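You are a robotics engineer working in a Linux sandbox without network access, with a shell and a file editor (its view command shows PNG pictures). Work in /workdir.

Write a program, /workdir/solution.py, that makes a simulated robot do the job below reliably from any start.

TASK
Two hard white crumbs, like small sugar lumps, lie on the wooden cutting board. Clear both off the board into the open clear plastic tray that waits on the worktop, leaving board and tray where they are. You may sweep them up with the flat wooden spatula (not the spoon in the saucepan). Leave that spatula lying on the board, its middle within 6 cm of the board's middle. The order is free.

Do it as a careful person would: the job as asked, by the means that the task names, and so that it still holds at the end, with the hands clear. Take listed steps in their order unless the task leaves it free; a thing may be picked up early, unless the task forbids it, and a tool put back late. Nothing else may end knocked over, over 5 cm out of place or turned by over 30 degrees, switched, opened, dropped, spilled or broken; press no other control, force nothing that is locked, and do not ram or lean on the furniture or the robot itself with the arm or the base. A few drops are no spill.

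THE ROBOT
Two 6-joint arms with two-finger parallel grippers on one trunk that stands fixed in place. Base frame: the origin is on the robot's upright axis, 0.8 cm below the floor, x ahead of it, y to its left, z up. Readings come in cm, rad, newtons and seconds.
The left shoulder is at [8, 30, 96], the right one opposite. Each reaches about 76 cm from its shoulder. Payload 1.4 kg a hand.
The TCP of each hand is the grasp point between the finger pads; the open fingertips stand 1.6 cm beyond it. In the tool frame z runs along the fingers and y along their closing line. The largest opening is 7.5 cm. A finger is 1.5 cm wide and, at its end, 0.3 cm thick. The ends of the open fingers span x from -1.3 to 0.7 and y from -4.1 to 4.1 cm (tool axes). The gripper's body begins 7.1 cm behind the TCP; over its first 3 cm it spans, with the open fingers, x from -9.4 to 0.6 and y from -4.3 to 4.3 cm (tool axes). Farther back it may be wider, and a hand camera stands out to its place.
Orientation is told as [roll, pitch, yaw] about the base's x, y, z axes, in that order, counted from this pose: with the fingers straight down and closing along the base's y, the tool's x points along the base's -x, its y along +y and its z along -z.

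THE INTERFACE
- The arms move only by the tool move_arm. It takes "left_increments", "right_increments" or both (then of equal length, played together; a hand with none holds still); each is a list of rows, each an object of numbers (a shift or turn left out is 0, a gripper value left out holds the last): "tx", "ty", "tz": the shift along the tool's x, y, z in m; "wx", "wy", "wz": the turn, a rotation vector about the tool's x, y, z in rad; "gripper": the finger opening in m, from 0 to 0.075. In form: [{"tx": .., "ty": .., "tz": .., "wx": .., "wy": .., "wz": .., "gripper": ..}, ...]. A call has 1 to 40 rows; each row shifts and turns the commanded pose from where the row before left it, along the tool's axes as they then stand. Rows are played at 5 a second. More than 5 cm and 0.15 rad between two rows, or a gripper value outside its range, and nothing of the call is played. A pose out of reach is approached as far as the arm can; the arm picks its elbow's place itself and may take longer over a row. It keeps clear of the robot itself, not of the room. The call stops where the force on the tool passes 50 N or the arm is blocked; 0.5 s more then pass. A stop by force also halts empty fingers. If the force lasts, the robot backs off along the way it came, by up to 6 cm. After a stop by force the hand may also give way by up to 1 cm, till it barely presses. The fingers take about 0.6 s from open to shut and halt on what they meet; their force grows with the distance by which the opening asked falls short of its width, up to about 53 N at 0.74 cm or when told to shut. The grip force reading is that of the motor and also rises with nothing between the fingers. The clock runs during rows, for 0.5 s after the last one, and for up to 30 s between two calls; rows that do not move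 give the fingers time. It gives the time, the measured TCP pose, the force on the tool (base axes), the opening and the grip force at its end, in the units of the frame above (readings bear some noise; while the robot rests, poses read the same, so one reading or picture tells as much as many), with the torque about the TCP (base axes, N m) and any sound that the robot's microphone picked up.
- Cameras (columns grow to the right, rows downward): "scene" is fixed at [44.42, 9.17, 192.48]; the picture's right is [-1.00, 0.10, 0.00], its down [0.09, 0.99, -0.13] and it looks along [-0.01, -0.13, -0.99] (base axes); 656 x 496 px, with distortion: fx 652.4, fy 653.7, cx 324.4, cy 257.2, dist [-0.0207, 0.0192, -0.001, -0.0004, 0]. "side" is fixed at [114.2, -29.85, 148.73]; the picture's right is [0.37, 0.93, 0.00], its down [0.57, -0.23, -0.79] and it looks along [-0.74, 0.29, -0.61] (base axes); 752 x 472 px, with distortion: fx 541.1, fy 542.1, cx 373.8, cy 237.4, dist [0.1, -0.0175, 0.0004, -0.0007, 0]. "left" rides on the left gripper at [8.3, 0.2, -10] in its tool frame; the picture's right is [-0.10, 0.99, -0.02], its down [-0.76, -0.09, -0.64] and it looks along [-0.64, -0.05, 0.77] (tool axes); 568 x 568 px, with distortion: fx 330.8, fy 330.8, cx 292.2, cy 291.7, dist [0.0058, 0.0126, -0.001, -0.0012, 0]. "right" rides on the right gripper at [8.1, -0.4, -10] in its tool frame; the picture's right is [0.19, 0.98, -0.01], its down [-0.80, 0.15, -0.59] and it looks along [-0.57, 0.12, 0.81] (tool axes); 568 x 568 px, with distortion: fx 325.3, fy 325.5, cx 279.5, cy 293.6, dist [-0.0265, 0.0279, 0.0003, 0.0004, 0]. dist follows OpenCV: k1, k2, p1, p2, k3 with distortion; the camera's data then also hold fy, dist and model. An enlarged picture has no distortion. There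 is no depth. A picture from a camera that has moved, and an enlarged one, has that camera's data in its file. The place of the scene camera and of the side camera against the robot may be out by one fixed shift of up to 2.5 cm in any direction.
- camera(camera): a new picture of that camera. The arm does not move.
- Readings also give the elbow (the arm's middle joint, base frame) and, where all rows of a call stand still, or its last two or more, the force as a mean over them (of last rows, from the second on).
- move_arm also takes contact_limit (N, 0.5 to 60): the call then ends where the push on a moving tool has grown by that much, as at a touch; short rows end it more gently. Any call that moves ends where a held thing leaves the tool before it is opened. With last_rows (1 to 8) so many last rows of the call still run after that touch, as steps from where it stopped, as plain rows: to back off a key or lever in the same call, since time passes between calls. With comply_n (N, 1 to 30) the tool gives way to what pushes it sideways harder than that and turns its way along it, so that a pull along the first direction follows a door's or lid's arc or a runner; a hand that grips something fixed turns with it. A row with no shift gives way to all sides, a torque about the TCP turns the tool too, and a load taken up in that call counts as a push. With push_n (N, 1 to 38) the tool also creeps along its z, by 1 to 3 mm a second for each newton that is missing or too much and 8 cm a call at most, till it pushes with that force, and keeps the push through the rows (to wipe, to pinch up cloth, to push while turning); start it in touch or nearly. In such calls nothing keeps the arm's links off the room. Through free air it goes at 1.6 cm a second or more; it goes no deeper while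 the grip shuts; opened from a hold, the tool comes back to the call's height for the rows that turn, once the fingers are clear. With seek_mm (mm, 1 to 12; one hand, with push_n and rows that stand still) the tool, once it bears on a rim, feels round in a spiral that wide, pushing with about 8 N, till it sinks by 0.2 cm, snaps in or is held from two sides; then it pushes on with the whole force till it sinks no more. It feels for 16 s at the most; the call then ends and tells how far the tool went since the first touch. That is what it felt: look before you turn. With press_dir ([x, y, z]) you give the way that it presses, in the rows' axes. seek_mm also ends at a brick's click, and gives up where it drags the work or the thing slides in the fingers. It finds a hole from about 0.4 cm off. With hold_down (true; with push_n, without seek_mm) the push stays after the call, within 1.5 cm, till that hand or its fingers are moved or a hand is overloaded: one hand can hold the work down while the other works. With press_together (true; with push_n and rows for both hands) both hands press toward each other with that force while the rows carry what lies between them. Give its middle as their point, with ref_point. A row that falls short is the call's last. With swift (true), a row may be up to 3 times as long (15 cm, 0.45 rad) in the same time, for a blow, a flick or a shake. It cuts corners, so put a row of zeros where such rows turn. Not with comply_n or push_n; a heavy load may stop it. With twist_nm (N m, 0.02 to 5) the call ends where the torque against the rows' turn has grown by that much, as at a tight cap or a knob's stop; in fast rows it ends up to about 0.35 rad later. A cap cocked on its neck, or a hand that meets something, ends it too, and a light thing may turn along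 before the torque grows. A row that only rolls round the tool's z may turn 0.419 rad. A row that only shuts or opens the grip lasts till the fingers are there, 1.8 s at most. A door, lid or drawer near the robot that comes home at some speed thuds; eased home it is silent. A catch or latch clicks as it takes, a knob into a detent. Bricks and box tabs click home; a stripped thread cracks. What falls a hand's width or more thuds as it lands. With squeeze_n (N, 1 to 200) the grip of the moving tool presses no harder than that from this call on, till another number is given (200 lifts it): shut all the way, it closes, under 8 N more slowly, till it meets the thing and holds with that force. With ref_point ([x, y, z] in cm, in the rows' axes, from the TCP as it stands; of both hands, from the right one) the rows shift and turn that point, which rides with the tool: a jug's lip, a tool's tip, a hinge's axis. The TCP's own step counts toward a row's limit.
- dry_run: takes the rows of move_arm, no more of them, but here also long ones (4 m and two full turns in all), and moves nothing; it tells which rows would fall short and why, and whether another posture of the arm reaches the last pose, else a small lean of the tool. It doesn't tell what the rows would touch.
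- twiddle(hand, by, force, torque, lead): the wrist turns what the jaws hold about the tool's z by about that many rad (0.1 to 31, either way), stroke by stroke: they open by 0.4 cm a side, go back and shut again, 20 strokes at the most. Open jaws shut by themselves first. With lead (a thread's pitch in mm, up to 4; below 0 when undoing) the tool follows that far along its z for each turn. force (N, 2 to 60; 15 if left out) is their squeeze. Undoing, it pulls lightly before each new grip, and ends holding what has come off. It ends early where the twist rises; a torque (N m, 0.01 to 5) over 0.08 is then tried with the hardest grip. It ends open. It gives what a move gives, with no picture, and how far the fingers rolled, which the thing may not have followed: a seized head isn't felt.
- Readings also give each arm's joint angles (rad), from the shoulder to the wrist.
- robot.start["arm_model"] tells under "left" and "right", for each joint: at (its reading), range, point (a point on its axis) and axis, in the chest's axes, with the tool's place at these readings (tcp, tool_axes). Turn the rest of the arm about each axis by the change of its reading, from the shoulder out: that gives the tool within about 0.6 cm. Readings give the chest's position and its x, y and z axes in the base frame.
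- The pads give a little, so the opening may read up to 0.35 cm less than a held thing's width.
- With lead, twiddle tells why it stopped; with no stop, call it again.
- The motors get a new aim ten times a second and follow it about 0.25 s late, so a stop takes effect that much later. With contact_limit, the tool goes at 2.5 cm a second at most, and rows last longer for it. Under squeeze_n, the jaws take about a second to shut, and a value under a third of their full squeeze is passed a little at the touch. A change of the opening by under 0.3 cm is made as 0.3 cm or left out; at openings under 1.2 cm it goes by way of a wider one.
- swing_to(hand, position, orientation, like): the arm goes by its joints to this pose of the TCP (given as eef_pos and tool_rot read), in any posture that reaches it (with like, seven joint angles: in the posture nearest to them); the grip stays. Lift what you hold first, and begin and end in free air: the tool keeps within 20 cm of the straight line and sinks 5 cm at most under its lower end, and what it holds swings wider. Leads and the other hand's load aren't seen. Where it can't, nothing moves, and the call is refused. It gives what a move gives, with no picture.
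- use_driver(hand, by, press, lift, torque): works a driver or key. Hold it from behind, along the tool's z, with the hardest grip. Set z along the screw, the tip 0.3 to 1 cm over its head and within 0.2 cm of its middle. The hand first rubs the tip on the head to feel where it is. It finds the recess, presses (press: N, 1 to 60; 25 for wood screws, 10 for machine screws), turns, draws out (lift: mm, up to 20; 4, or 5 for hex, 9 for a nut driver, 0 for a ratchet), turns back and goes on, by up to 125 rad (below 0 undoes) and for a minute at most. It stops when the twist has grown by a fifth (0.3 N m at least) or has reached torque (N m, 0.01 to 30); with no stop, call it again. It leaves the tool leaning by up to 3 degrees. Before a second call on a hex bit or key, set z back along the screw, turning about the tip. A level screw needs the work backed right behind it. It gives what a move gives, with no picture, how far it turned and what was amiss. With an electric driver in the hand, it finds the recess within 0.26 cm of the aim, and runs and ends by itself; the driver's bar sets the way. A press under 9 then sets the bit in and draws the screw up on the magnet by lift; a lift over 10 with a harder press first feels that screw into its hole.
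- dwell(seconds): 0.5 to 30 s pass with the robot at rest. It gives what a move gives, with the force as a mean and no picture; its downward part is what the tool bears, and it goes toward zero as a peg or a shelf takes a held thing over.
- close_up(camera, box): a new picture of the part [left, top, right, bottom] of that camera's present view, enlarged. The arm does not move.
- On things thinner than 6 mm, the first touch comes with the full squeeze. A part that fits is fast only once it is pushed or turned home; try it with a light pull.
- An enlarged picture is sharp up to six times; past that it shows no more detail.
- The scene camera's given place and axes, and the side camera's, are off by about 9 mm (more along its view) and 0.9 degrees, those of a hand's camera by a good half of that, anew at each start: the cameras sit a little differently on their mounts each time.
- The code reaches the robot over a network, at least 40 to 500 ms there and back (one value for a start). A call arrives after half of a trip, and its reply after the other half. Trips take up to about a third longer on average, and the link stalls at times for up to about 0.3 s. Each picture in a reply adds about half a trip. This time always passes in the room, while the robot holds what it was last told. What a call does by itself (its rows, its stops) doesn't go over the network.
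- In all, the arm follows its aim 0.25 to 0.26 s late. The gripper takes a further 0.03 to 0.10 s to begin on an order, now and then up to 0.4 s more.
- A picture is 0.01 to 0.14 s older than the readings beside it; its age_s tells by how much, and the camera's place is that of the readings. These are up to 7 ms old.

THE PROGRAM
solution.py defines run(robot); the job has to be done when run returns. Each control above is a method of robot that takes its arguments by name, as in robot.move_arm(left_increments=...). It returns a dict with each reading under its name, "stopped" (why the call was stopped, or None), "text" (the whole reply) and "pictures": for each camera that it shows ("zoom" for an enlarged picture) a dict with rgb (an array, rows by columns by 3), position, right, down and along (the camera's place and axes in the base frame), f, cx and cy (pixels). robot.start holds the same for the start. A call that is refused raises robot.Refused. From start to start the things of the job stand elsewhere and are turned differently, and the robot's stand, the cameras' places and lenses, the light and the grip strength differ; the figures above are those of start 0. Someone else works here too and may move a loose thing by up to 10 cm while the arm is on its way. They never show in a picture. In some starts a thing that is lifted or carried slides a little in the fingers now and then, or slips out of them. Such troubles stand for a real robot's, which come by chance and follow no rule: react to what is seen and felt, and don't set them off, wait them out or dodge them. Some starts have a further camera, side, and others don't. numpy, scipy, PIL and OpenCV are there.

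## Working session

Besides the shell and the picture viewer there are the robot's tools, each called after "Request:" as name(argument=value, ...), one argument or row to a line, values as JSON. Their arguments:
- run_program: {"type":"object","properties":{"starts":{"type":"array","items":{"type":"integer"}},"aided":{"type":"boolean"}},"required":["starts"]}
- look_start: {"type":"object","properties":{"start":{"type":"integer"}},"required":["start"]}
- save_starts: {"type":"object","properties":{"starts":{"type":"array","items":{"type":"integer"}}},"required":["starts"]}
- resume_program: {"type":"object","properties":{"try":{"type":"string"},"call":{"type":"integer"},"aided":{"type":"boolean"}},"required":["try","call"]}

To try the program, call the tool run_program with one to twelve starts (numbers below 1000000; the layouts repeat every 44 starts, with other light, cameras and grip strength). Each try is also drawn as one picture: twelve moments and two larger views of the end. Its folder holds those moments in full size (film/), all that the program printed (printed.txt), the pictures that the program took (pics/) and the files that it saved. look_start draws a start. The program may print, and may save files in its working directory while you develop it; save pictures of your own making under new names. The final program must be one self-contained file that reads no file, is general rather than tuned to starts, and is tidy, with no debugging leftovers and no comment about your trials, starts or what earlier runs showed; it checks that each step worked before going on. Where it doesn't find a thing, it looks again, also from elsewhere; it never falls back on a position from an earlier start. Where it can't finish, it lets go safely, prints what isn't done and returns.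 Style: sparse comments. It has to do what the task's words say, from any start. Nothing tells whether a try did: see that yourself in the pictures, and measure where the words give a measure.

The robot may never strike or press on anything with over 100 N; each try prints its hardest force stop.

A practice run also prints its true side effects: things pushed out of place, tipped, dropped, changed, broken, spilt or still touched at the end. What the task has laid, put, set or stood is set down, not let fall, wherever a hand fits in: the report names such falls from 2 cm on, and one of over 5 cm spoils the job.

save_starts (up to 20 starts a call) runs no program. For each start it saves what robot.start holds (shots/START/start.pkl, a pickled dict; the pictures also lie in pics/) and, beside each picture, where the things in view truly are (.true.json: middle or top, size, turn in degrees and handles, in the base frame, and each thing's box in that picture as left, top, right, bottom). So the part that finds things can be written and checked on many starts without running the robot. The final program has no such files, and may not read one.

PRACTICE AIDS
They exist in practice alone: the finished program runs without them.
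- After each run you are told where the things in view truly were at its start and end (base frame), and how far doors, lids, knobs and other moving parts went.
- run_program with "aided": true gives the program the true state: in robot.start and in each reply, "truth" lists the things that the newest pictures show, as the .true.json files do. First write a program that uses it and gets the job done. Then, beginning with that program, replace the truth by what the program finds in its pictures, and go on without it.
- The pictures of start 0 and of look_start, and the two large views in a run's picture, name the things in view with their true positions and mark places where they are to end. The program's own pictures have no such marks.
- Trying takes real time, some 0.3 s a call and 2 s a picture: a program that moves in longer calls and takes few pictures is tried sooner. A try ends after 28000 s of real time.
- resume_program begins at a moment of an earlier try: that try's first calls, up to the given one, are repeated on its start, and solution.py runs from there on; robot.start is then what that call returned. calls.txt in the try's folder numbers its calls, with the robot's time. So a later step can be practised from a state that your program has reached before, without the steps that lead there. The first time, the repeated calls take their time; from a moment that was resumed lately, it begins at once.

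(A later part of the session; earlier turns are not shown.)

Request:
run_program(
  starts=[229,259,226,227,228,230,231,232,233,234,235,236],
  aided=true,
)

```text
start 229: the program ran to its end; ended at 516 s after 244 calls; force stops 0; side effects: none; picture: runs/016_start229/film.png
truly, at the start (base frame, cm): sugar cube middle [77.1, -1.2, 98.6], turned -101.0 degrees; food box middle [78.1, 21.9, 98.9], turned 13.0 degrees; sugar cube middle [66.8, 0.8, 98.6], turned -101.0 degrees; wooden spatula middle [51.8, 1.9, 96.3], turned 99.0 degrees; board top [69.8, -11.5, 98.0], turned -101.0 degrees; small burner cap middle [58.8, 49.1, 98.2], turned -96.0 degrees; front right ring knob middle [56.9, 34.2, 97.6], turned to 0.0 degrees (shut 0.0, open 160.0); small burner crown middle [58.8, 49.1, 97.3], turned -96.0 degrees; cloth drawer middle [55.6, -6.8, 81.5], slid to 0.0 (shut 0.0, open 40.0); front left ring knob middle [63.1, 33.5, 97.6], turned to 0.0 degrees (shut 0.0, open 160.0); utensil drawer middle [59.7, 32.2, 81.5], slid to 0.0 (shut 0.0, open 40.0); wooden board middle [69.8, -11.5, 96.8], turned -101.0 degrees; wooden spoon middle [60.3, 69.0, 109.6], turned 46.0 degrees
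truly, at the end (base frame, cm): sugar cube middle [76.4, 19.2, 96.7], turned -121.0 degrees; food box middle [78.1, 21.9, 98.9], turned 13.0 degrees; sugar cube middle [74.4, 22.6, 96.7], turned -5.0 degrees; wooden spatula middle [69.3, -10.3, 98.6], turned 44.0 degrees; board top [69.8, -11.5, 98.0], turned -101.0 degrees; front right ring knob middle [56.9, 34.2, 97.6], turned to 0.0 degrees (shut 0.0, open 160.0); small burner cap middle [58.8, 49.1, 98.2], turned -96.0 degrees; small burner crown middle [58.8, 49.1, 97.3], turned -96.0 degrees
truly, parts that move: front right ring knob turns from 0 (shut) to 160 (open) degrees: 0 at the start, 0 to 0 on the way, 0 at the end; cloth drawer slides from 0 (shut) to 400 (open) mm: 0 at the start, 0 to 0 on the way, 0 at the end; front left ring knob turns from 0 (shut) to 160 (open) degrees: 0 at the start, 0 to 0 on the way, 0 at the end; utensil drawer slides from 0 (shut) to 400 (open) mm: 0 at the start, 0 to 0 on the way, 0 at the end; dial turns from 0 (shut) to 355 (open) degrees: 0 at the start, 0 to 0 on the way, 0 at the end; back left ring knob turns from 0 (shut) to 160 (open) degrees: 0 at the start, 0 to 0 on the way, 0 at the end; back right ring knob turns from 0 (shut) to 160 (open) degrees: 0 at the start, 0 to 0 on the way, 0 at the end; spice drawer slides from 0 (shut) to 400 (open) mm: 0 at the start, 0 to 0 on the way, 0 at the end

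start 259: the program ran to its end; ended at 324 s after 116 calls; force stops 0; side effects: none; picture: runs/016_start259/film.png
truly, at the start (base frame, cm): sugar cube middle [76.1, 12.0, 97.8], turned -82.0 degrees; food box middle [69.9, 31.1, 98.1], turned -8.0 degrees; sugar cube middle [65.7, 10.5, 97.8], turned -82.0 degrees; wooden spatula middle [52.0, 1.0, 95.5], turned -92.0 degrees; board top [72.5, -0.3, 97.2], turned -82.0 degrees; front right ring knob middle [52.6, 41.1, 96.8], turned to 0.0 degrees (shut 0.0, open 160.0); small burner cap middle [51.5, 56.1, 97.5], turned -85.0 degrees; small burner crown middle [51.5, 56.1, 96.6], turned -85.0 degrees; front left ring knob middle [58.8, 41.7, 96.8], turned to 0.0 degrees (shut 0.0, open 160.0); utensil drawer middle [55.8, 39.7, 80.7], slid to 0.0 (shut 0.0, open 40.2); back left ring knob middle [64.8, 42.2, 96.8], turned to 0.0 degrees (shut 0.0, open 160.0); narrow pan support middle [63.6, 58.4, 97.4], turned -85.0 degrees
truly, at the end (base frame, cm): sugar cube middle [76.1, 12.0, 97.8], turned -82.0 degrees; food box middle [69.9, 31.1, 98.1], turned -8.0 degrees; sugar cube middle [68.0, 32.9, 95.9], turned -117.0 degrees; wooden spatula middle [44.4, 6.1, 95.5], turned -92.0 degrees; board top [72.5, -0.3, 97.2], turned -82.0 degrees; front right ring knob middle [52.6, 41.1, 96.8], turned to 0.0 degrees (shut 0.0, open 160.0); small burner cap middle [51.5, 56.1, 97.5], turned -85.0 degrees; small burner crown middle [51.5, 56.1, 96.6], turned -85.0 degrees; front left ring knob middle [58.8, 41.7, 96.8], turned to 0.0 degrees (shut 0.0, open 160.0)
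truly, parts that move: front right ring knob turns from 0 (shut) to 160 (open) degrees: 0 at the start, 0 to 0 on the way, 0 at the end; front left ring knob turns from 0 (shut) to 160 (open) degrees: 0 at the start, 0 to 0 on the way, 0 at the end; utensil drawer slides from 0 (shut) to 402 (open) mm: 0 at the start, 0 to 0 on the way, 0 at the end; back left ring knob turns from 0 (shut) to 160 (open) degrees: 0 at the start, 0 to 0 on the way, 0 at the end; back right ring knob turns from 0 (shut) to 160 (open) degrees: 0 at the start, 0 to 0 on the way, 0 at the end; cloth drawer slides from 0 (shut) to 402 (open) mm: 0 at the start, 0 to 0 on the way, 0 at the end; lighter button slides from 0 (shut) to 4 (open) mm: -0 at the start, -0 to -0 on the way, -0 at the end; dial turns from 0 (shut) to 355 (open) degrees: 0 at the start, 0 to 0 on the way, 0 at the end

start 226: the program ran to its end; ended at 553 s after 215 calls; force stops 0; side effects: none; picture: runs/016_start226/film.png
truly, at the start (base frame, cm): sugar cube middle [68.9, 0.8, 87.5], turned -97.0 degrees; food box middle [70.9, 12.8, 87.8], turned 9.0 degrees; sugar cube middle [59.5, 2.0, 87.5], turned -97.0 degrees; wooden spatula middle [43.8, -1.8, 85.4], turned 94.0 degrees; board top [63.0, -9.0, 87.0], turned -97.0 degrees; small burner crown middle [52.4, 35.0, 86.4], turned -88.0 degrees; front right ring knob middle [52.7, 21.5, 86.6], turned to 0.0 degrees (shut 0.0, open 160.0); cloth drawer middle [56.8, -15.2, 72.0], slid to 0.0 (shut 0.0, open 36.1); front left ring knob middle [58.3, 21.7, 86.6], turned to 0.0 degrees (shut 0.0, open 160.0); wooden board middle [63.0, -9.0, 85.9], turned -97.0 degrees; utensil drawer middle [55.4, 20.1, 72.1], slid to 0.0 (shut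 0.0, open 36.1); narrow pan support middle [63.4, 36.5, 87.1], turned -88.0 degrees; back left ring knob middle [63.7, 21.9, 86.6], turned to 0.0 degrees (shut 0.0, open 160.0); black saucepan middle [52.4, 50.9, 95.9], turned -84.0 degrees; cutlery drawer middle [54.1, 53.5, 72.1], slid to 0.0 (shut 0.0, open 36.1); back right ring knob middle [68.9, 22.1, 86.6], turned to 0.0 degrees (shut 0.0, open 160.0)
truly, at the end (base frame, cm): sugar cube middle [74.4, 12.9, 85.8], turned 144.0 degrees; food box middle [70.9, 12.8, 87.8], turned 9.0 degrees; sugar cube middle [70.4, 11.1, 85.8], turned -167.0 degrees; wooden spatula middle [61.1, -8.7, 87.5], turned 46.0 degrees; board top [63.0, -9.0, 87.0], turned -97.0 degrees; small burner crown middle [52.4, 35.0, 86.4], turned -88.0 degrees; front right ring knob middle [52.7, 21.5, 86.6], turned to 0.0 degrees (shut 0.0, open 160.0)
truly, parts that move: front right ring knob turns from 0 (shut) to 160 (open) degrees: 0 at the start, 0 to 0 on the way, 0 at the end; cloth drawer slides from 0 (shut) to 361 (open) mm: 0 at the start, 0 to 0 on the way, 0 at the end; front left ring knob turns from 0 (shut) to 160 (open) degrees: 0 at the start, 0 to 0 on the way, 0 at the end; utensil drawer slides from 0 (shut) to 361 (open) mm: 0 at the start, 0 to 0 on the way, 0 at the end; back left ring knob turns from 0 (shut) to 160 (open) degrees: 0 at the start, 0 to 0 on the way, 0 at the end; cutlery drawer slides from 0 (shut) to 361 (open) mm: 0 at the start, 0 to 0 on the way, 0 at the end; back right ring knob turns from 0 (shut) to 160 (open) degrees: 0 at the start, 0 to 0 on the way, 0 at the end; spice drawer slides from 0 (shut) to 361 (open) mm: 0 at the start, 0 to 0 on the way, 0 at the end

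start 227: the program ran to its end; ended at 461 s after 200 calls; force stops 0; side effects: none; picture: runs/016_start227/film.png
truly, at the start (base frame, cm): sugar cube middle [65.1, -4.9, 84.7], turned -84.0 degrees; food box middle [63.0, 6.0, 85.0], turned -1.0 degrees; sugar cube middle [56.0, -6.0, 84.7], turned -84.0 degrees; wooden spatula middle [40.2, -20.6, 82.6], turned 89.0 degrees; board top [61.7, -15.5, 84.1], turned -84.0 degrees; small burner cap middle [53.6, 25.8, 84.3], turned -91.0 degrees; small burner crown middle [53.6, 25.8, 83.5], turned -91.0 degrees; wooden spoon middle [53.5, 43.3, 94.3], turned 51.0 degrees; front right ring knob middle [53.2, 12.7, 83.7], turned to 0.0 degrees (shut 0.0, open 160.0); black saucepan middle [54.5, 41.2, 92.8], turned -87.0 degrees; large burner cap middle [54.1, 49.3, 84.4], turned 40.0 degrees; large burner crown middle [54.1, 49.4, 83.5], turned -91.0 degrees; cloth drawer middle [55.2, -23.1, 69.6], slid to 0.0 (shut 0.0, open 35.0); narrow pan support middle [64.3, 26.7, 84.3], turned -91.0 degrees; front left ring knob middle [58.6, 12.6, 83.7], turned to 0.0 degrees (shut 0.0, open 160.0); wooden board middle [61.7, -15.5, 83.1], turned -84.0 degrees
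truly, at the end (base frame, cm): sugar cube middle [65.5, 4.7, 83.1], turned -12.0 degrees; food box middle [63.0, 6.0, 85.0], turned -1.0 degrees; sugar cube middle [60.1, 4.8, 83.1], turned -71.0 degrees; wooden spatula middle [60.1, -16.1, 84.6], turned -104.0 degrees; board top [61.7, -15.5, 84.1], turned -84.0 degrees; wooden spoon middle [53.5, 43.3, 94.3], turned 51.0 degrees; black saucepan middle [54.5, 41.2, 92.8], turned -87.0 degrees; small burner cap middle [53.6, 25.8, 84.3], turned -91.0 degrees; small burner crown middle [53.6, 25.8, 83.5], turned -91.0 degrees
truly, parts that move: front right ring knob turns from 0 (shut) to 160 (open) degrees: 0 at the start, 0 to 0 on the way, 0 at the end; cloth drawer slides from 0 (shut) to 350 (open) mm: 0 at the start, 0 to 0 on the way, 0 at the end; front left ring knob turns from 0 (shut) to 160 (open) degrees: 0 at the start, 0 to 0 on the way, 0 at the end; spice drawer slides from 0 (shut) to 350 (open) mm: 0 at the start, 0 to 0 on the way, 0 at the end; back left ring knob turns from 0 (shut) to 160 (open) degrees: 0 at the start, 0 to 0 on the way, 0 at the end; back right ring knob turns from 0 (shut) to 160 (open) degrees: 0 at the start, 0 to 0 on the way, 0 at the end; dial turns from 0 (shut) to 355 (open) degrees: 0 at the start, 0 to 0 on the way, 0 at the end; utensil drawer slides from 0 (shut) to 350 (open) mm: 0 at the start, 0 to 0 on the way, 0 at the end

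start 228: the program ran to its end; ended at 218 s after 69 calls; force stops 0; side effects: none; picture: runs/016_start228/film.png
truly, at the start (base frame, cm): sugar cube middle [59.4, -20.1, 86.5], turned -102.0 degrees; food box middle [54.1, -2.8, 86.7], turned -168.0 degrees; sugar cube middle [50.4, -18.1, 86.5], turned -102.0 degrees; wooden spatula middle [37.7, -15.7, 84.5], turned 85.0 degrees; board top [52.7, -29.1, 86.0], turned -102.0 degrees; wooden board middle [52.7, -29.1, 85.0], turned -102.0 degrees; small burner cap middle [52.7, 23.7, 86.2], turned -96.0 degrees; small burner crown middle [52.7, 23.7, 85.4], turned -96.0 degrees; front right ring knob middle [51.0, 10.6, 85.6], turned to 0.0 degrees (shut 0.0, open 160.0); cloth drawer middle [49.5, -25.5, 71.4], slid to 0.0 (shut 0.0, open 35.3); front left ring knob middle [56.4, 10.0, 85.6], turned to 0.0 degrees (shut 0.0, open 160.0); narrow pan support middle [63.5, 23.5, 86.1], turned -96.0 degrees; wooden spoon middle [54.2, 41.2, 96.3], turned 45.0 degrees; back left ring knob middle [61.7, 9.4, 85.6], turned to 0.0 degrees (shut 0.0, open 160.0); utensil drawer middle [53.4, 8.8, 71.5], slid to 0.0 (shut 0.0, open 35.3); black saucepan middle [55.0, 39.0, 94.8], turned -92.0 degrees
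truly, at the end (base frame, cm): sugar cube middle [59.4, -20.1, 86.5], turned -102.0 degrees; food box middle [54.1, -2.8, 86.7], turned -168.0 degrees; sugar cube middle [50.4, -18.1, 86.5], turned -102.0 degrees; wooden spatula middle [37.7, -15.7, 84.5], turned 85.0 degrees; board top [52.7, -29.1, 86.0], turned -102.0 degrees; wooden spoon middle [54.2, 41.2, 96.3], turned 45.0 degrees; wooden board middle [52.7, -29.1, 85.0], turned -102.0 degrees; small burner cap middle [52.7, 23.7, 86.2], turned -96.0 degrees; small burner crown middle [52.7, 23.7, 85.4], turned -96.0 degrees; black saucepan middle [55.0, 39.0, 94.8], turned -92.0 degrees; front right ring knob middle [51.0, 10.6, 85.6], turned to 0.0 degrees (shut 0.0, open 160.0)
truly, parts that move: front right ring knob turns from 0 (shut) to 160 (open) degrees: 0 at the start, 0 to 0 on the way, 0 at the end; cloth drawer slides from 0 (shut) to 353 (open) mm: 0 at the start, 0 to 0 on the way, 0 at the end; front left ring knob turns from 0 (shut) to 160 (open) degrees: 0 at the start, 0 to 0 on the way, 0 at the end; back left ring knob turns from 0 (shut) to 160 (open) degrees: 0 at the start, 0 to 0 on the way, 0 at the end; utensil drawer slides from 0 (shut) to 353 (open) mm: 0 at the start, 0 to 0 on the way, 0 at the end; spice drawer slides from 0 (shut) to 353 (open) mm: 0 at the start, 0 to 0 on the way, 0 at the end; back right ring knob turns from 0 (shut) to 160 (open) degrees: 0 at the start, 0 to 0 on the way, 0 at the end

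start 230: the program ran to its end; ended at 377 s after 163 calls; force stops 0; side effects: none; picture: runs/016_start230/film.png
truly, at the start (base frame, cm): sugar cube middle [63.9, -11.9, 85.8], turned -96.0 degrees; food box middle [60.4, 1.4, 86.0], turned 160.0 degrees; sugar cube middle [54.6, -10.9, 85.8], turned -96.0 degrees; wooden spatula middle [41.5, -5.4, 83.7], turned -84.0 degrees; board top [58.1, -21.6, 85.2], turned -96.0 degrees; small burner cap middle [55.4, 29.4, 85.4], turned -91.0 degrees; small burner crown middle [55.4, 29.4, 84.6], turned -91.0 degrees; wooden board middle [58.1, -21.6, 84.2], turned -96.0 degrees; front right ring knob middle [55.0, 16.2, 84.8], turned to 0.0 degrees (shut 0.0, open 160.0); wooden spoon middle [55.2, 47.1, 95.5], turned 51.0 degrees; front left ring knob middle [60.5, 16.1, 84.8], turned to 0.0 degrees (shut 0.0, open 160.0); cloth drawer middle [57.2, -20.0, 70.6], slid to 0.0 (shut 0.0, open 35.4); black saucepan middle [56.2, 45.0, 94.0], turned -87.0 degrees; narrow pan support middle [66.2, 30.3, 85.4], turned -91.0 degrees; large burner crown middle [55.7, 53.2, 84.6], turned -91.0 degrees; utensil drawer middle [57.6, 14.6, 70.7], slid to 0.0 (shut 0.0, open 35.4)
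truly, at the end (base frame, cm): sugar cube middle [56.4, 1.4, 84.3], turned 178.0 degrees; food box middle [60.4, 1.4, 86.0], turned 160.0 degrees; sugar cube middle [59.9, 2.1, 84.3], turned -2.0 degrees; wooden spatula middle [58.2, -21.7, 85.8], turned -125.0 degrees; board top [58.1, -21.5, 85.2], turned -97.0 degrees; wooden spoon middle [55.2, 47.1, 95.5], turned 51.0 degrees; small burner cap middle [55.4, 29.4, 85.4], turned -91.0 degrees; small burner crown middle [55.4, 29.4, 84.6], turned -91.0 degrees; black saucepan middle [56.2, 45.0, 94.0], turned -87.0 degrees
truly, parts that move: front right ring knob turns from 0 (shut) to 160 (open) degrees: 0 at the start, 0 to 0 on the way, 0 at the end; front left ring knob turns from 0 (shut) to 160 (open) degrees: 0 at the start, 0 to 0 on the way, 0 at the end; cloth drawer slides from 0 (shut) to 354 (open) mm: 0 at the start, 0 to 0 on the way, 0 at the end; utensil drawer slides from 0 (shut) to 354 (open) mm: 0 at the start, 0 to 0 on the way, 0 at the end; spice drawer slides from 0 (shut) to 354 (open) mm: 0 at the start, 0 to 0 on the way, 0 at the end; back left ring knob turns from 0 (shut) to 160 (open) degrees: 0 at the start, 0 to 0 on the way, 0 at the end; dial turns from 0 (shut) to 355 (open) degrees: 0 at the start, 0 to 0 on the way, 0 at the end; back right ring knob turns from 0 (shut) to 160 (open) degrees: 0 at the start, 0 to 0 on the way, 0 at the end

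start 231: the program ran to its end; ended at 454 s after 195 calls; force stops 0; side effects: none; picture: runs/016_start231/film.png
truly, at the start (base frame, cm): sugar cube middle [59.7, -16.7, 86.4], turned -91.0 degrees; food box middle [53.8, -3.4, 86.5], turned -28.0 degrees; sugar cube middle [50.4, -16.6, 86.4], turned -91.0 degrees; wooden spatula middle [35.5, -15.9, 84.2], turned -87.0 degrees; board top [54.9, -27.0, 85.8], turned -91.0 degrees; wooden board middle [54.9, -27.0, 84.7], turned -91.0 degrees; small burner cap middle [49.4, 24.9, 86.0], turned -93.0 degrees; small burner crown middle [49.4, 24.9, 85.2], turned -93.0 degrees; cloth drawer middle [49.3, -24.9, 71.0], slid to 0.0 (shut 0.0, open 35.6); front right ring knob middle [48.5, 11.6, 85.4], turned to 0.0 degrees (shut 0.0, open 160.0); front left ring knob middle [54.0, 11.3, 85.4], turned to 0.0 degrees (shut 0.0, open 160.0); wooden spoon middle [49.9, 42.7, 96.1], turned 49.0 degrees; black saucepan middle [50.8, 40.5, 94.6], turned -89.0 degrees; utensil drawer middle [51.1, 10.0, 71.1], slid to 0.0 (shut 0.0, open 35.6); narrow pan support middle [60.3, 25.4, 85.9], turned -93.0 degrees; large burner crown middle [50.7, 48.8, 85.2], turned -93.0 degrees
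truly, at the end (base frame, cm): sugar cube middle [57.1, -3.9, 84.9], turned 36.0 degrees; food box middle [53.8, -3.4, 86.5], turned -28.0 degrees; sugar cube middle [52.3, -2.3, 84.9], turned 34.0 degrees; wooden spatula middle [54.9, -27.0, 86.3], turned 114.0 degrees; board top [54.9, -27.0, 85.8], turned -91.0 degrees; wooden spoon middle [49.9, 42.7, 96.1], turned 49.0 degrees; small burner cap middle [49.4, 24.9, 86.0], turned -93.0 degrees; small burner crown middle [49.4, 24.9, 85.2], turned -93.0 degrees; black saucepan middle [50.8, 40.5, 94.6], turned -89.0 degrees; front right ring knob middle [48.5, 11.6, 85.4], turned to 0.0 degrees (shut 0.0, open 160.0); wooden board middle [54.9, -27.0, 84.7], turned -91.0 degrees
truly, parts that move: cloth drawer slides from 0 (shut) to 356 (open) mm: 0 at the start, 0 to 0 on the way, 0 at the end; front right ring knob turns from 0 (shut) to 160 (open) degrees: 0 at the start, 0 to 0 on the way, 0 at the end; front left ring knob turns from 0 (shut) to 160 (open) degrees: 0 at the start, 0 to 0 on the way, 0 at the end; utensil drawer slides from 0 (shut) to 356 (open) mm: 0 at the start, 0 to 0 on the way, 0 at the end; spice drawer slides from 0 (shut) to 356 (open) mm: 0 at the start, 0 to 0 on the way, 0 at the end; dial turns from 0 (shut) to 355 (open) degrees: 0 at the start, 0 to 0 on the way, 0 at the end; hood light button slides from 0 (shut) to 1 (open) mm: -0 at the start, -0 to -0 on the way, -0 at the end; hood fan button slides from 0 (shut) to 1 (open) mm: -0 at the start, -0 to -0 on the way, -0 at the end

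start 232: the program ran to its end; ended at 374 s after 165 calls; force stops 0; side effects: none; picture: runs/016_start232/film.png
truly, at the start (base frame, cm): sugar cube middle [68.1, -19.1, 87.1], turned -107.0 degrees; food box middle [59.0, -1.5, 87.3], turned 149.0 degrees; sugar cube middle [59.2, -16.3, 87.1], turned -107.0 degrees; wooden spatula middle [33.4, -17.2, 85.0], turned 79.0 degrees; board top [60.6, -27.5, 86.6], turned -107.0 degrees; small burner cap middle [47.3, 24.0, 86.8], turned -93.0 degrees; small burner crown middle [47.3, 24.0, 86.0], turned -93.0 degrees; wooden board middle [60.6, -27.5, 85.5], turned -107.0 degrees; front right ring knob middle [46.3, 10.8, 86.2], turned to 0.0 degrees (shut 0.0, open 160.0); front left ring knob middle [51.8, 10.5, 86.2], turned to 0.0 degrees (shut 0.0, open 160.0); wooden spoon middle [47.7, 41.7, 96.9], turned 49.0 degrees; black saucepan middle [48.7, 39.5, 95.4], turned -89.0 degrees; narrow pan support middle [58.1, 24.5, 86.7], turned -93.0 degrees; utensil drawer middle [48.9, 9.1, 72.0], slid to 0.0 (shut 0.0, open 35.4); large burner crown middle [48.6, 47.8, 86.0], turned -93.0 degrees; back left ring knob middle [57.1, 10.2, 86.2], turned to 0.0 degrees (shut 0.0, open 160.0)
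truly, at the end (base frame, cm): sugar cube middle [59.5, -2.4, 85.4], turned -20.0 degrees; food box middle [59.0, -1.5, 87.3], turned 149.0 degrees; sugar cube middle [57.1, 2.1, 85.6], turned 88.0 degrees; wooden spatula middle [59.9, -27.0, 87.1], turned 40.0 degrees; board top [60.6, -27.5, 86.6], turned -107.0 degrees; wooden spoon middle [47.7, 41.7, 96.9], turned 49.0 degrees; small burner cap middle [47.3, 24.0, 86.8], turned -93.0 degrees; small burner crown middle [47.3, 24.0, 86.0], turned -93.0 degrees; black saucepan middle [48.7, 39.5, 95.4], turned -89.0 degrees; front right ring knob middle [46.3, 10.8, 86.2], turned to 0.0 degrees (shut 0.0, open 160.0); front left ring knob middle [51.8, 10.5, 86.2], turned to 0.0 degrees (shut 0.0, open 160.0); narrow pan support middle [58.1, 24.5, 86.7], turned -93.0 degrees
truly, parts that move: front right ring knob turns from 0 (shut) to 160 (open) degrees: 0 at the start, 0 to 0 on the way, 0 at the end; front left ring knob turns from 0 (shut) to 160 (open) degrees: 0 at the start, 0 to 0 on the way, 0 at the end; utensil drawer slides from 0 (shut) to 354 (open) mm: 0 at the start, 0 to 0 on the way, 0 at the end; back left ring knob turns from 0 (shut) to 160 (open) degrees: 0 at the start, 0 to 0 on the way, 0 at the end; spice drawer slides from 0 (shut) to 354 (open) mm: 0 at the start, 0 to 0 on the way, 0 at the end; back right ring knob turns from 0 (shut) to 160 (open) degrees: 0 at the start, 0 to 0 on the way, 0 at the end; cloth drawer slides from 0 (shut) to 354 (open) mm: 0 at the start, 0 to 0 on the way, 0 at the end; dial turns from 0 (shut) to 355 (open) degrees: 0 at the start, 0 to 0 on the way, 0 at the end

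start 233: the program ran to its end; ended at 1013 s after 450 calls; force stops 0; side effects: wooden spatula was dropped, not set down; picture: runs/016_start233/film.png
truly, at the start (base frame, cm): sugar cube middle [45.5, -76.3, 98.5], turned -132.0 degrees; food box middle [58.4, -60.4, 98.7], turned 67.0 degrees; sugar cube middle [37.7, -69.1, 98.5], turned -132.0 degrees; wooden spatula middle [17.8, -61.1, 96.1], turned -145.0 degrees; board top [33.7, -81.4, 97.8], turned -132.0 degrees; front right ring knob middle [56.4, -41.7, 97.4], turned to 0.0 degrees (shut 0.0, open 160.0); utensil drawer middle [57.3, -45.0, 81.2], slid to 0.0 (shut 0.0, open 40.5); front left ring knob middle [60.7, -46.2, 97.4], turned to 0.0 degrees (shut 0.0, open 160.0); small burner crown middle [67.7, -31.5, 97.1], turned -137.0 degrees; small burner cap middle [67.7, -31.5, 98.0], turned -137.0 degrees; back left ring knob middle [64.9, -50.7, 97.4], turned to 0.0 degrees (shut 0.0, open 160.0)
truly, at the end (base frame, cm): sugar cube middle [57.5, -64.7, 96.6], turned -101.0 degrees; food box middle [58.4, -60.4, 98.7], turned 67.0 degrees; sugar cube middle [60.6, -60.5, 96.6], turned 43.0 degrees; wooden spatula middle [73.3, -66.4, 99.6], turned -25.0 degrees; board top [34.3, -82.1, 97.8], turned -133.0 degrees; front right ring knob middle [56.4, -41.7, 97.4], turned to 0.0 degrees (shut 0.0, open 160.0); front left ring knob middle [60.7, -46.2, 97.4], turned to 0.0 degrees (shut 0.0, open 160.0)
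truly, parts that move: front right ring knob turns from 0 (shut) to 160 (open) degrees: 0 at the start, 0 to 0 on the way, 0 at the end; utensil drawer slides from 0 (shut) to 405 (open) mm: 0 at the start, 0 to 0 on the way, 0 at the end; front left ring knob turns from 0 (shut) to 160 (open) degrees: 0 at the start, 0 to 0 on the way, 0 at the end; back left ring knob turns from 0 (shut) to 160 (open) degrees: 0 at the start, 0 to 0 on the way, 0 at the end; back right ring knob turns from 0 (shut) to 160 (open) degrees: 0 at the start, 0 to 0 on the way, 0 at the end; cloth drawer slides from 0 (shut) to 405 (open) mm: 0 at the start, 0 to 0 on the way, 0 at the end; dial turns from 0 (shut) to 355 (open) degrees: 0 at the start, 0 to 0 on the way, 0 at the end; lighter button slides from 0 (shut) to 4 (open) mm: -0 at the start, -0 to -0 on the way, -0 at the end
CRASH

start 234: the program ran to its end; ended at 425 s after 165 calls; force stops 0; side effects: none; picture: runs/016_start234/film.png
truly, at the start (base frame, cm): sugar cube middle [63.2, 0.8, 85.7], turned -97.0 degrees; food box middle [56.2, 13.2, 85.9], turned 4.0 degrees; sugar cube middle [54.0, 2.0, 85.7], turned -97.0 degrees; wooden spatula middle [36.2, 0.9, 83.6], turned -79.0 degrees; board top [57.3, -8.7, 85.1], turned -97.0 degrees; small burner cap middle [45.3, 33.0, 85.3], turned -86.0 degrees; small burner crown middle [45.3, 33.0, 84.6], turned -86.0 degrees; front right ring knob middle [45.9, 19.8, 84.8], turned to 0.0 degrees (shut 0.0, open 160.0); front left ring knob middle [51.3, 20.1, 84.8], turned to 0.0 degrees (shut 0.0, open 160.0); cloth drawer middle [50.7, -16.0, 70.6], slid to 0.0 (shut 0.0, open 35.3); wooden spoon middle [43.8, 50.5, 95.4], turned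 55.0 degrees; narrow pan support middle [56.0, 34.7, 85.3], turned -86.0 degrees; utensil drawer middle [48.6, 18.5, 70.6], slid to 0.0 (shut 0.0, open 35.3); back left ring knob middle [56.6, 20.5, 84.8], turned to 0.0 degrees (shut 0.0, open 160.0); wooden board middle [57.3, -8.7, 84.1], turned -97.0 degrees; black saucepan middle [45.0, 48.5, 93.9], turned -82.0 degrees
truly, at the end (base frame, cm): sugar cube middle [58.5, 14.4, 84.2], turned -160.0 degrees; food box middle [56.2, 13.2, 85.9], turned 4.0 degrees; sugar cube middle [53.3, 12.1, 84.2], turned 12.0 degrees; wooden spatula middle [57.1, -9.2, 85.7], turned -126.0 degrees; board top [57.3, -8.7, 85.1], turned -97.0 degrees; wooden spoon middle [43.8, 50.5, 95.4], turned 55.0 degrees; small burner cap middle [45.3, 33.0, 85.3], turned -86.0 degrees; small burner crown middle [45.3, 33.0, 84.6], turned -86.0 degrees; front right ring knob middle [45.9, 19.8, 84.8], turned to 0.0 degrees (shut 0.0, open 160.0); black saucepan middle [45.0, 48.5, 93.9], turned -82.0 degrees; front left ring knob middle [51.3, 20.1, 84.8], turned to 0.0 degrees (shut 0.0, open 160.0); narrow pan support middle [56.0, 34.7, 85.3], turned -86.0 degrees
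truly, parts that move: front right ring knob turns from 0 (shut) to 160 (open) degrees: 0 at the start, 0 to 0 on the way, 0 at the end; front left ring knob turns from 0 (shut) to 160 (open) degrees: 0 at the start, 0 to 0 on the way, 0 at the end; cloth drawer slides from 0 (shut) to 353 (open) mm: 0 at the start, 0 to 0 on the way, 0 at the end; utensil drawer slides from 0 (shut) to 353 (open) mm: 0 at the start, 0 to 0 on the way, 0 at the end; back left ring knob turns from 0 (shut) to 160 (open) degrees: 0 at the start, 0 to 0 on the way, 0 at the end; spice drawer slides from 0 (shut) to 353 (open) mm: 0 at the start, 0 to 0 on the way, 0 at the end; hood light button slides from 0 (shut) to 1 (open) mm: -0 at the start, -0 to -0 on the way, -0 at the end; hood fan button slides from 0 (shut) to 1 (open) mm: -0 at the start, -0 to -0 on the way, -0 at the end

start 235: the program ran to its end; ended at 460 s after 190 calls; force stops 0; side effects: none; picture: runs/016_start235/film.png
truly, at the start (base frame, cm): sugar cube middle [69.0, 4.9, 88.7], turned -97.0 degrees; food box middle [71.2, 19.7, 89.2], turned -8.0 degrees; sugar cube middle [59.6, 6.0, 88.7], turned -97.0 degrees; wooden spatula middle [42.9, -8.1, 86.6], turned -115.0 degrees; board top [63.1, -4.9, 88.1], turned -97.0 degrees; front right ring knob middle [54.9, 28.1, 87.7], turned to 0.0 degrees (shut 0.0, open 160.0); small burner cap middle [56.4, 41.5, 88.3], turned -95.0 degrees; small burner crown middle [56.4, 41.5, 87.5], turned -95.0 degrees; front left ring knob middle [60.5, 27.6, 87.7], turned to 0.0 degrees (shut 0.0, open 160.0); utensil drawer middle [57.5, 26.3, 73.3], slid to 0.0 (shut 0.0, open 36.1); back left ring knob middle [65.9, 27.1, 87.7],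 turned to 0.0 degrees (shut 0.0, open 160.0); cloth drawer middle [54.3, -8.9, 73.2], slid to 0.0 (shut 0.0, open 36.1); narrow pan support middle [67.5, 41.6, 88.3], turned -95.0 degrees; back right ring knob middle [71.1, 26.6, 87.7], turned to 0.0 degrees (shut 0.0, open 160.0); wooden board middle [63.1, -4.9, 87.1], turned -97.0 degrees; cutlery drawer middle [60.4, 59.6, 73.3], slid to 0.0 (shut 0.0, open 36.1)
truly, at the end (base frame, cm): sugar cube middle [72.3, 20.4, 87.2], turned 117.0 degrees; food box middle [71.2, 19.7, 89.2], turned -8.0 degrees; sugar cube middle [70.0, 18.4, 87.2], turned -98.0 degrees; wooden spatula middle [62.5, -5.2, 88.7], turned -63.0 degrees; board top [63.1, -4.9, 88.1], turned -97.0 degrees; front right ring knob middle [54.9, 28.1, 87.7], turned to 0.0 degrees (shut 0.0, open 160.0); small burner cap middle [56.4, 41.5, 88.3], turned -95.0 degrees; small burner crown middle [56.4, 41.5, 87.5], turned -95.0 degrees; front left ring knob middle [60.5, 27.6, 87.7], turned to 0.0 degrees (shut 0.0, open 160.0)
truly, parts that move: front right ring knob turns from 0 (shut) to 160 (open) degrees: 0 at the start, 0 to 0 on the way, 0 at the end; front left ring knob turns from 0 (shut) to 160 (open) degrees: 0 at the start, 0 to 0 on the way, 0 at the end; utensil drawer slides from 0 (shut) to 361 (open) mm: 0 at the start, 0 to 0 on the way, 0 at the end; back left ring knob turns from 0 (shut) to 160 (open) degrees: 0 at the start, 0 to 0 on the way, 0 at the end; cloth drawer slides from 0 (shut) to 361 (open) mm: 0 at the start, 0 to 0 on the way, 0 at the end; back right ring knob turns from 0 (shut) to 160 (open) degrees: 0 at the start, 0 to 0 on the way, 0 at the end; cutlery drawer slides from 0 (shut) to 361 (open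) mm: 0 at the start, 0 to 0 on the way, 0 at the end; spice drawer slides from 0 (shut) to 361 (open) mm: 0 at the start, 0 to 0 on the way, 0 at the end

start 236: the program ran to its end; ended at 417 s after 185 calls; force stops 0; side effects: none; picture: runs/016_start236/film.png
truly, at the start (base frame, cm): sugar cube middle [74.1, 20.0, 87.8], turned -95.0 degrees; food box middle [66.6, 32.6, 88.1], turned -174.0 degrees; sugar cube middle [64.7, 20.7, 87.8], turned -95.0 degrees; wooden spatula middle [48.2, 18.5, 85.7], turned 80.0 degrees; board top [68.6, 10.0, 87.2], turned -95.0 degrees; front right ring knob middle [44.9, 46.4, 86.9], turned to 0.0 degrees (shut 0.0, open 160.0); front left ring knob middle [50.4, 47.1, 86.9], turned to 0.0 degrees (shut 0.0, open 160.0); back left ring knob middle [55.7, 47.8, 86.9], turned to 0.0 degrees (shut 0.0, open 160.0); cloth drawer middle [51.9, 10.5, 72.5], slid to 0.0 (shut 0.0, open 35.8); back right ring knob middle [60.9, 48.4, 86.9], turned to 0.0 degrees (shut 0.0, open 160.0); wooden board middle [68.6, 10.0, 86.2], turned -95.0 degrees; narrow pan support middle [54.2, 62.1, 87.4], turned -83.0 degrees; lighter button middle [80.2, 38.2, 87.3], slid to -0.0 (shut 0.0, open 0.4); green gas lighter middle [82.7, 33.5, 86.1], turned -61.0 degrees; spice drawer middle [51.5, 10.4, 53.5], slid to 0.0 (shut 0.0, open 35.8); back right burner cap middle [67.7, 63.0, 87.5], turned -85.0 degrees
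truly, at the end (base frame, cm): sugar cube middle [70.3, 30.5, 86.3], turned 180.0 degrees; food box middle [66.6, 32.6, 88.1], turned -174.0 degrees; sugar cube middle [63.1, 32.1, 86.3], turned -15.0 degrees; wooden spatula middle [66.8, 8.0, 87.8], turned 35.0 degrees; board top [68.6, 10.0, 87.2], turned -95.0 degrees; front right ring knob middle [44.9, 46.4, 86.9], turned to 0.0 degrees (shut 0.0, open 160.0); front left ring knob middle [50.4, 47.1, 86.9], turned to 0.0 degrees (shut 0.0, open 160.0)
truly, parts that move: front right ring knob turns from 0 (shut) to 160 (open) degrees: 0 at the start, 0 to 0 on the way, 0 at the end; front left ring knob turns from 0 (shut) to 160 (open) degrees: 0 at the start, 0 to 0 on the way, 0 at the end; back left ring knob turns from 0 (shut) to 160 (open) degrees: 0 at the start, 0 to 0 on the way, 0 at the end; cloth drawer slides from 0 (shut) to 358 (open) mm: 0 at the start, 0 to 0 on the way, 0 at the end; back right ring knob turns from 0 (shut) to 160 (open) degrees: 0 at the start, 0 to 0 on the way, 0 at the end; lighter button slides from 0 (shut) to 4 (open) mm: -0 at the start, -0 to -0 on the way, -0 at the end; spice drawer slides from 0 (shut) to 358 (open) mm: 0 at the start, 0 to 0 on the way, 0 at the end; hood fan button slides from 0 (shut) to 1 (open) mm: -0 at the start, -0 to -0 on the way, -0 at the end
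```

```bash
cd /workdir && wc -l src/*.py && ls runs | tail -20 && cat dev/lg && cat dev/build.sh && cat dev/tail.py
```

```text
  178 src/a_geom.py
  255 src/b_view.py
  276 src/c_find.py
  261 src/d_move.py
  197 src/e_plan.py
  144 src/f_job.py
  181 src/g_run.py
 1492 total
014_start222
014_start223
014_start225
014_start229
015_start222
015_start225
015_start229
015_start259
016_start226
016_start227
016_start228
016_start229
016_start230
016_start231
016_start232
016_start233
016_start234
016_start235
016_start236
016_start259
#!/bin/sh
d=$(ls -d /workdir/runs/*_start$1 | tail -1)
grep -v -e '^    #' -e ' view[0-9]' -e '^   lower' -e guess_ -e find_board -e OBSERVE -e TRUE $d/log.txt | sed -E -e 's/  */ /g' -e 's/\[ /[/g' -e 's/ \]/]/g' -e 's/ t[0-9]+$//' -e 's/ \{\}//' -e 's/([0-9]{2}\.[0-9])[0-9]/\1/g' -e 's/ \[1\.[0-9]* 1\.[0-9]*\] h[0-9.]*//g' -e 's/Box|Plan|Spat//g' -e 's/,//g' | cut -c1-${2:-170}
#!/bin/sh
# build.sh [tail]: main.py = the program; solution.py = program + optional dev tail
cd /workdir; cat src/*.py > dev/main.py; cat dev/main.py $1 > solution.py


# ---- development recorder
import os, resource, pickle, time, traceback, builtins
np.set_printoptions(suppress=True, precision=2, linewidth=200)
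def print(*a):
    with open('log.txt', 'a') as f: f.write(' '.join(map(str, a)) + '\n')
CALLS, VIEWS, EVENTS, SEEN = [], [], [], set()
def _call(self, name, _f=Link.call, **a):
    assert len(CALLS) < 450, 'too long'
    r = _f(self, name, **a); CALLS.append((name, a, {k: v for k, v in r.items() if k != 'pictures'}))
    t = r.get('truth') or []
    for x in (t['things'] if isinstance(t, dict) else t):
        if x['name'] in ('sugar cube', 'wooden spatula', 'food box'):
            key = (x['name'], tuple(x['centre']), x.get('yaw'))
            if key not in SEEN: SEEN.add(key); print('   TRUE', x['name'][:6], x['centre'], x.get('yaw'), x.get('foot_top_z'), {k: v for k, v in x.items() if 'tilt' in k})
    for l in r['text'].split('\n'):
        if 'sound' in l.lower() or 'heard' in l.lower(): print('SOUND', l[:150])
    return r
Link.call = _call
def _play(self, commands, _f=Arm.play, **k):
    try: _f(self, commands, **k)
    finally:
        r = self.link.readings; q = self.q - self.offset
        print('    #%d %.0fs' % (len(CALLS), r['time_s']), self.side[0], self.pose()[0], 'dp', forward(self.side, q)[0] - forward(self.side, self.command)[0], 'dq', np.degrees(q - self.command).round(1), 'F', r[self.side + '_force'], 'gap', self.gap, r['stopped'] or '')
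Arm.play = _play
def _add(self, v, _f=Chart.add):
    ok = _f(self, v); print('  #%d view%d' % (len(CALLS), len(VIEWS)), v.camera, ok, 0 if v.points is None else len(v.points), 'play %.1f' % norm(v.play), 'noise %.2f' % v.noise, 'z %.2f' % self.middle[2]); return ok
Chart.add = _add
def _short(x):
    if isinstance(x, Box): return 'Box(%s %.0f %s h%.1f)' % (x.top, np.degrees(x.yaw), 2 * x.half, x.height)
    if isinstance(x, Spatula): return 'Spat(%s %.0f p%.2f L%.1f)' % (x.middle, np.degrees(bearing(x.rot[:, 0])), x.rot[2, 0], x.length)
    if isinstance(x, Plan): return 'Plan(%s %.1f %s tilt %.2f)' % (x.arm.side, x.cost, x.arm.pose(x.poses[-1])[0], np.arccos(-x.arm.pose(x.poses[-1])[1][2, 2])) if x else 'NoPlan'
    if isinstance(x, (list, tuple)): return '[' + ', '.join(map(_short, x)) + ']'
    if isinstance(x, (float, np.floating)): return '%.2f' % x
    if isinstance(x, np.ndarray) and x.size < 7: return str(x)
    return type(x).__name__
DEPTH = [0]
def _finder(name, brief=None):
    f = globals()[name]
    def g(views, *a):
        DEPTH[0] += 1
        try: r = f(views, *a)
        finally: DEPTH[0] -= 1
        if not DEPTH[0]:
            print(' ', name, brief(r) if brief else _short(r))
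            if isinstance(views, list): EVENTS.append((name, [(v.number, v.pos, v.rot) for v in views], _plain(a), _plain(r), len(CALLS)))
        return r
    globals()[name] = g
def _plain(x):
    if isinstance(x, (Box, Spatula)): return dict(x.__dict__)
    return [_plain(y) for y in x] if isinstance(x, (list, tuple)) else x
for _n in ('guess_crumbs', 'find_board', 'find_crumbs', 'refind_crumb', 'fit_tray', 'fit_spatula'): _finder(_n)
for _n in ('find_tray', 'find_spatula'): _finder(_n, lambda r: _short([x[0] for x in r]) + _short(max(r, key=first)[1]))
def _step(cls, name):
    f = getattr(cls, name)
    def g(self, *a, **k):
        print(name.upper() if cls is not Arm else '   ' + name, '#%d' % len(CALLS), _short(a), 't%.0f' % (time.time() - T0)); return f(self, *a, **k)
    setattr(cls, name, g)
for _n in ('observe', 'pick_crumb', 'drop_crumb', 'set_crumb_down', 'pick_spatula', 'sweep', 'lay_spatula'): _step(Job, _n)
_step(Arm, 'lower')
def _picture(self, *a, _f=Watch.picture):
    v = _f(self, *a); v.call = len(CALLS); v.number = len(VIEWS); VIEWS.append(0)
    os.makedirs('views', exist_ok=True); pickle.dump(dict(v.__dict__), open('views/%d.pkl' % v.number, 'wb')); return v
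Watch.picture = _picture
T0 = time.time()
def run(robot, _f=run):
    try: _f(robot)
    except Exception: print('TRACE', ' | '.join(l.strip() for l in traceback.format_exc().split('\n')[-8:] if '^' not in l)); builtins.print('CRASH')
    print('END real time %.0f cpu %.0f rss %d calls %d views %d' % (time.time() - T0, time.process_time(), resource.getrusage(0).ru_maxrss // 1024, len(CALLS), len(VIEWS)))
    pickle.dump(EVENTS, open('events.pkl', 'wb'))
    pickle.dump(({k: v for k, v in robot.start.items() if k != 'pictures'}, CALLS), open('calls.pkl', 'wb'))
```

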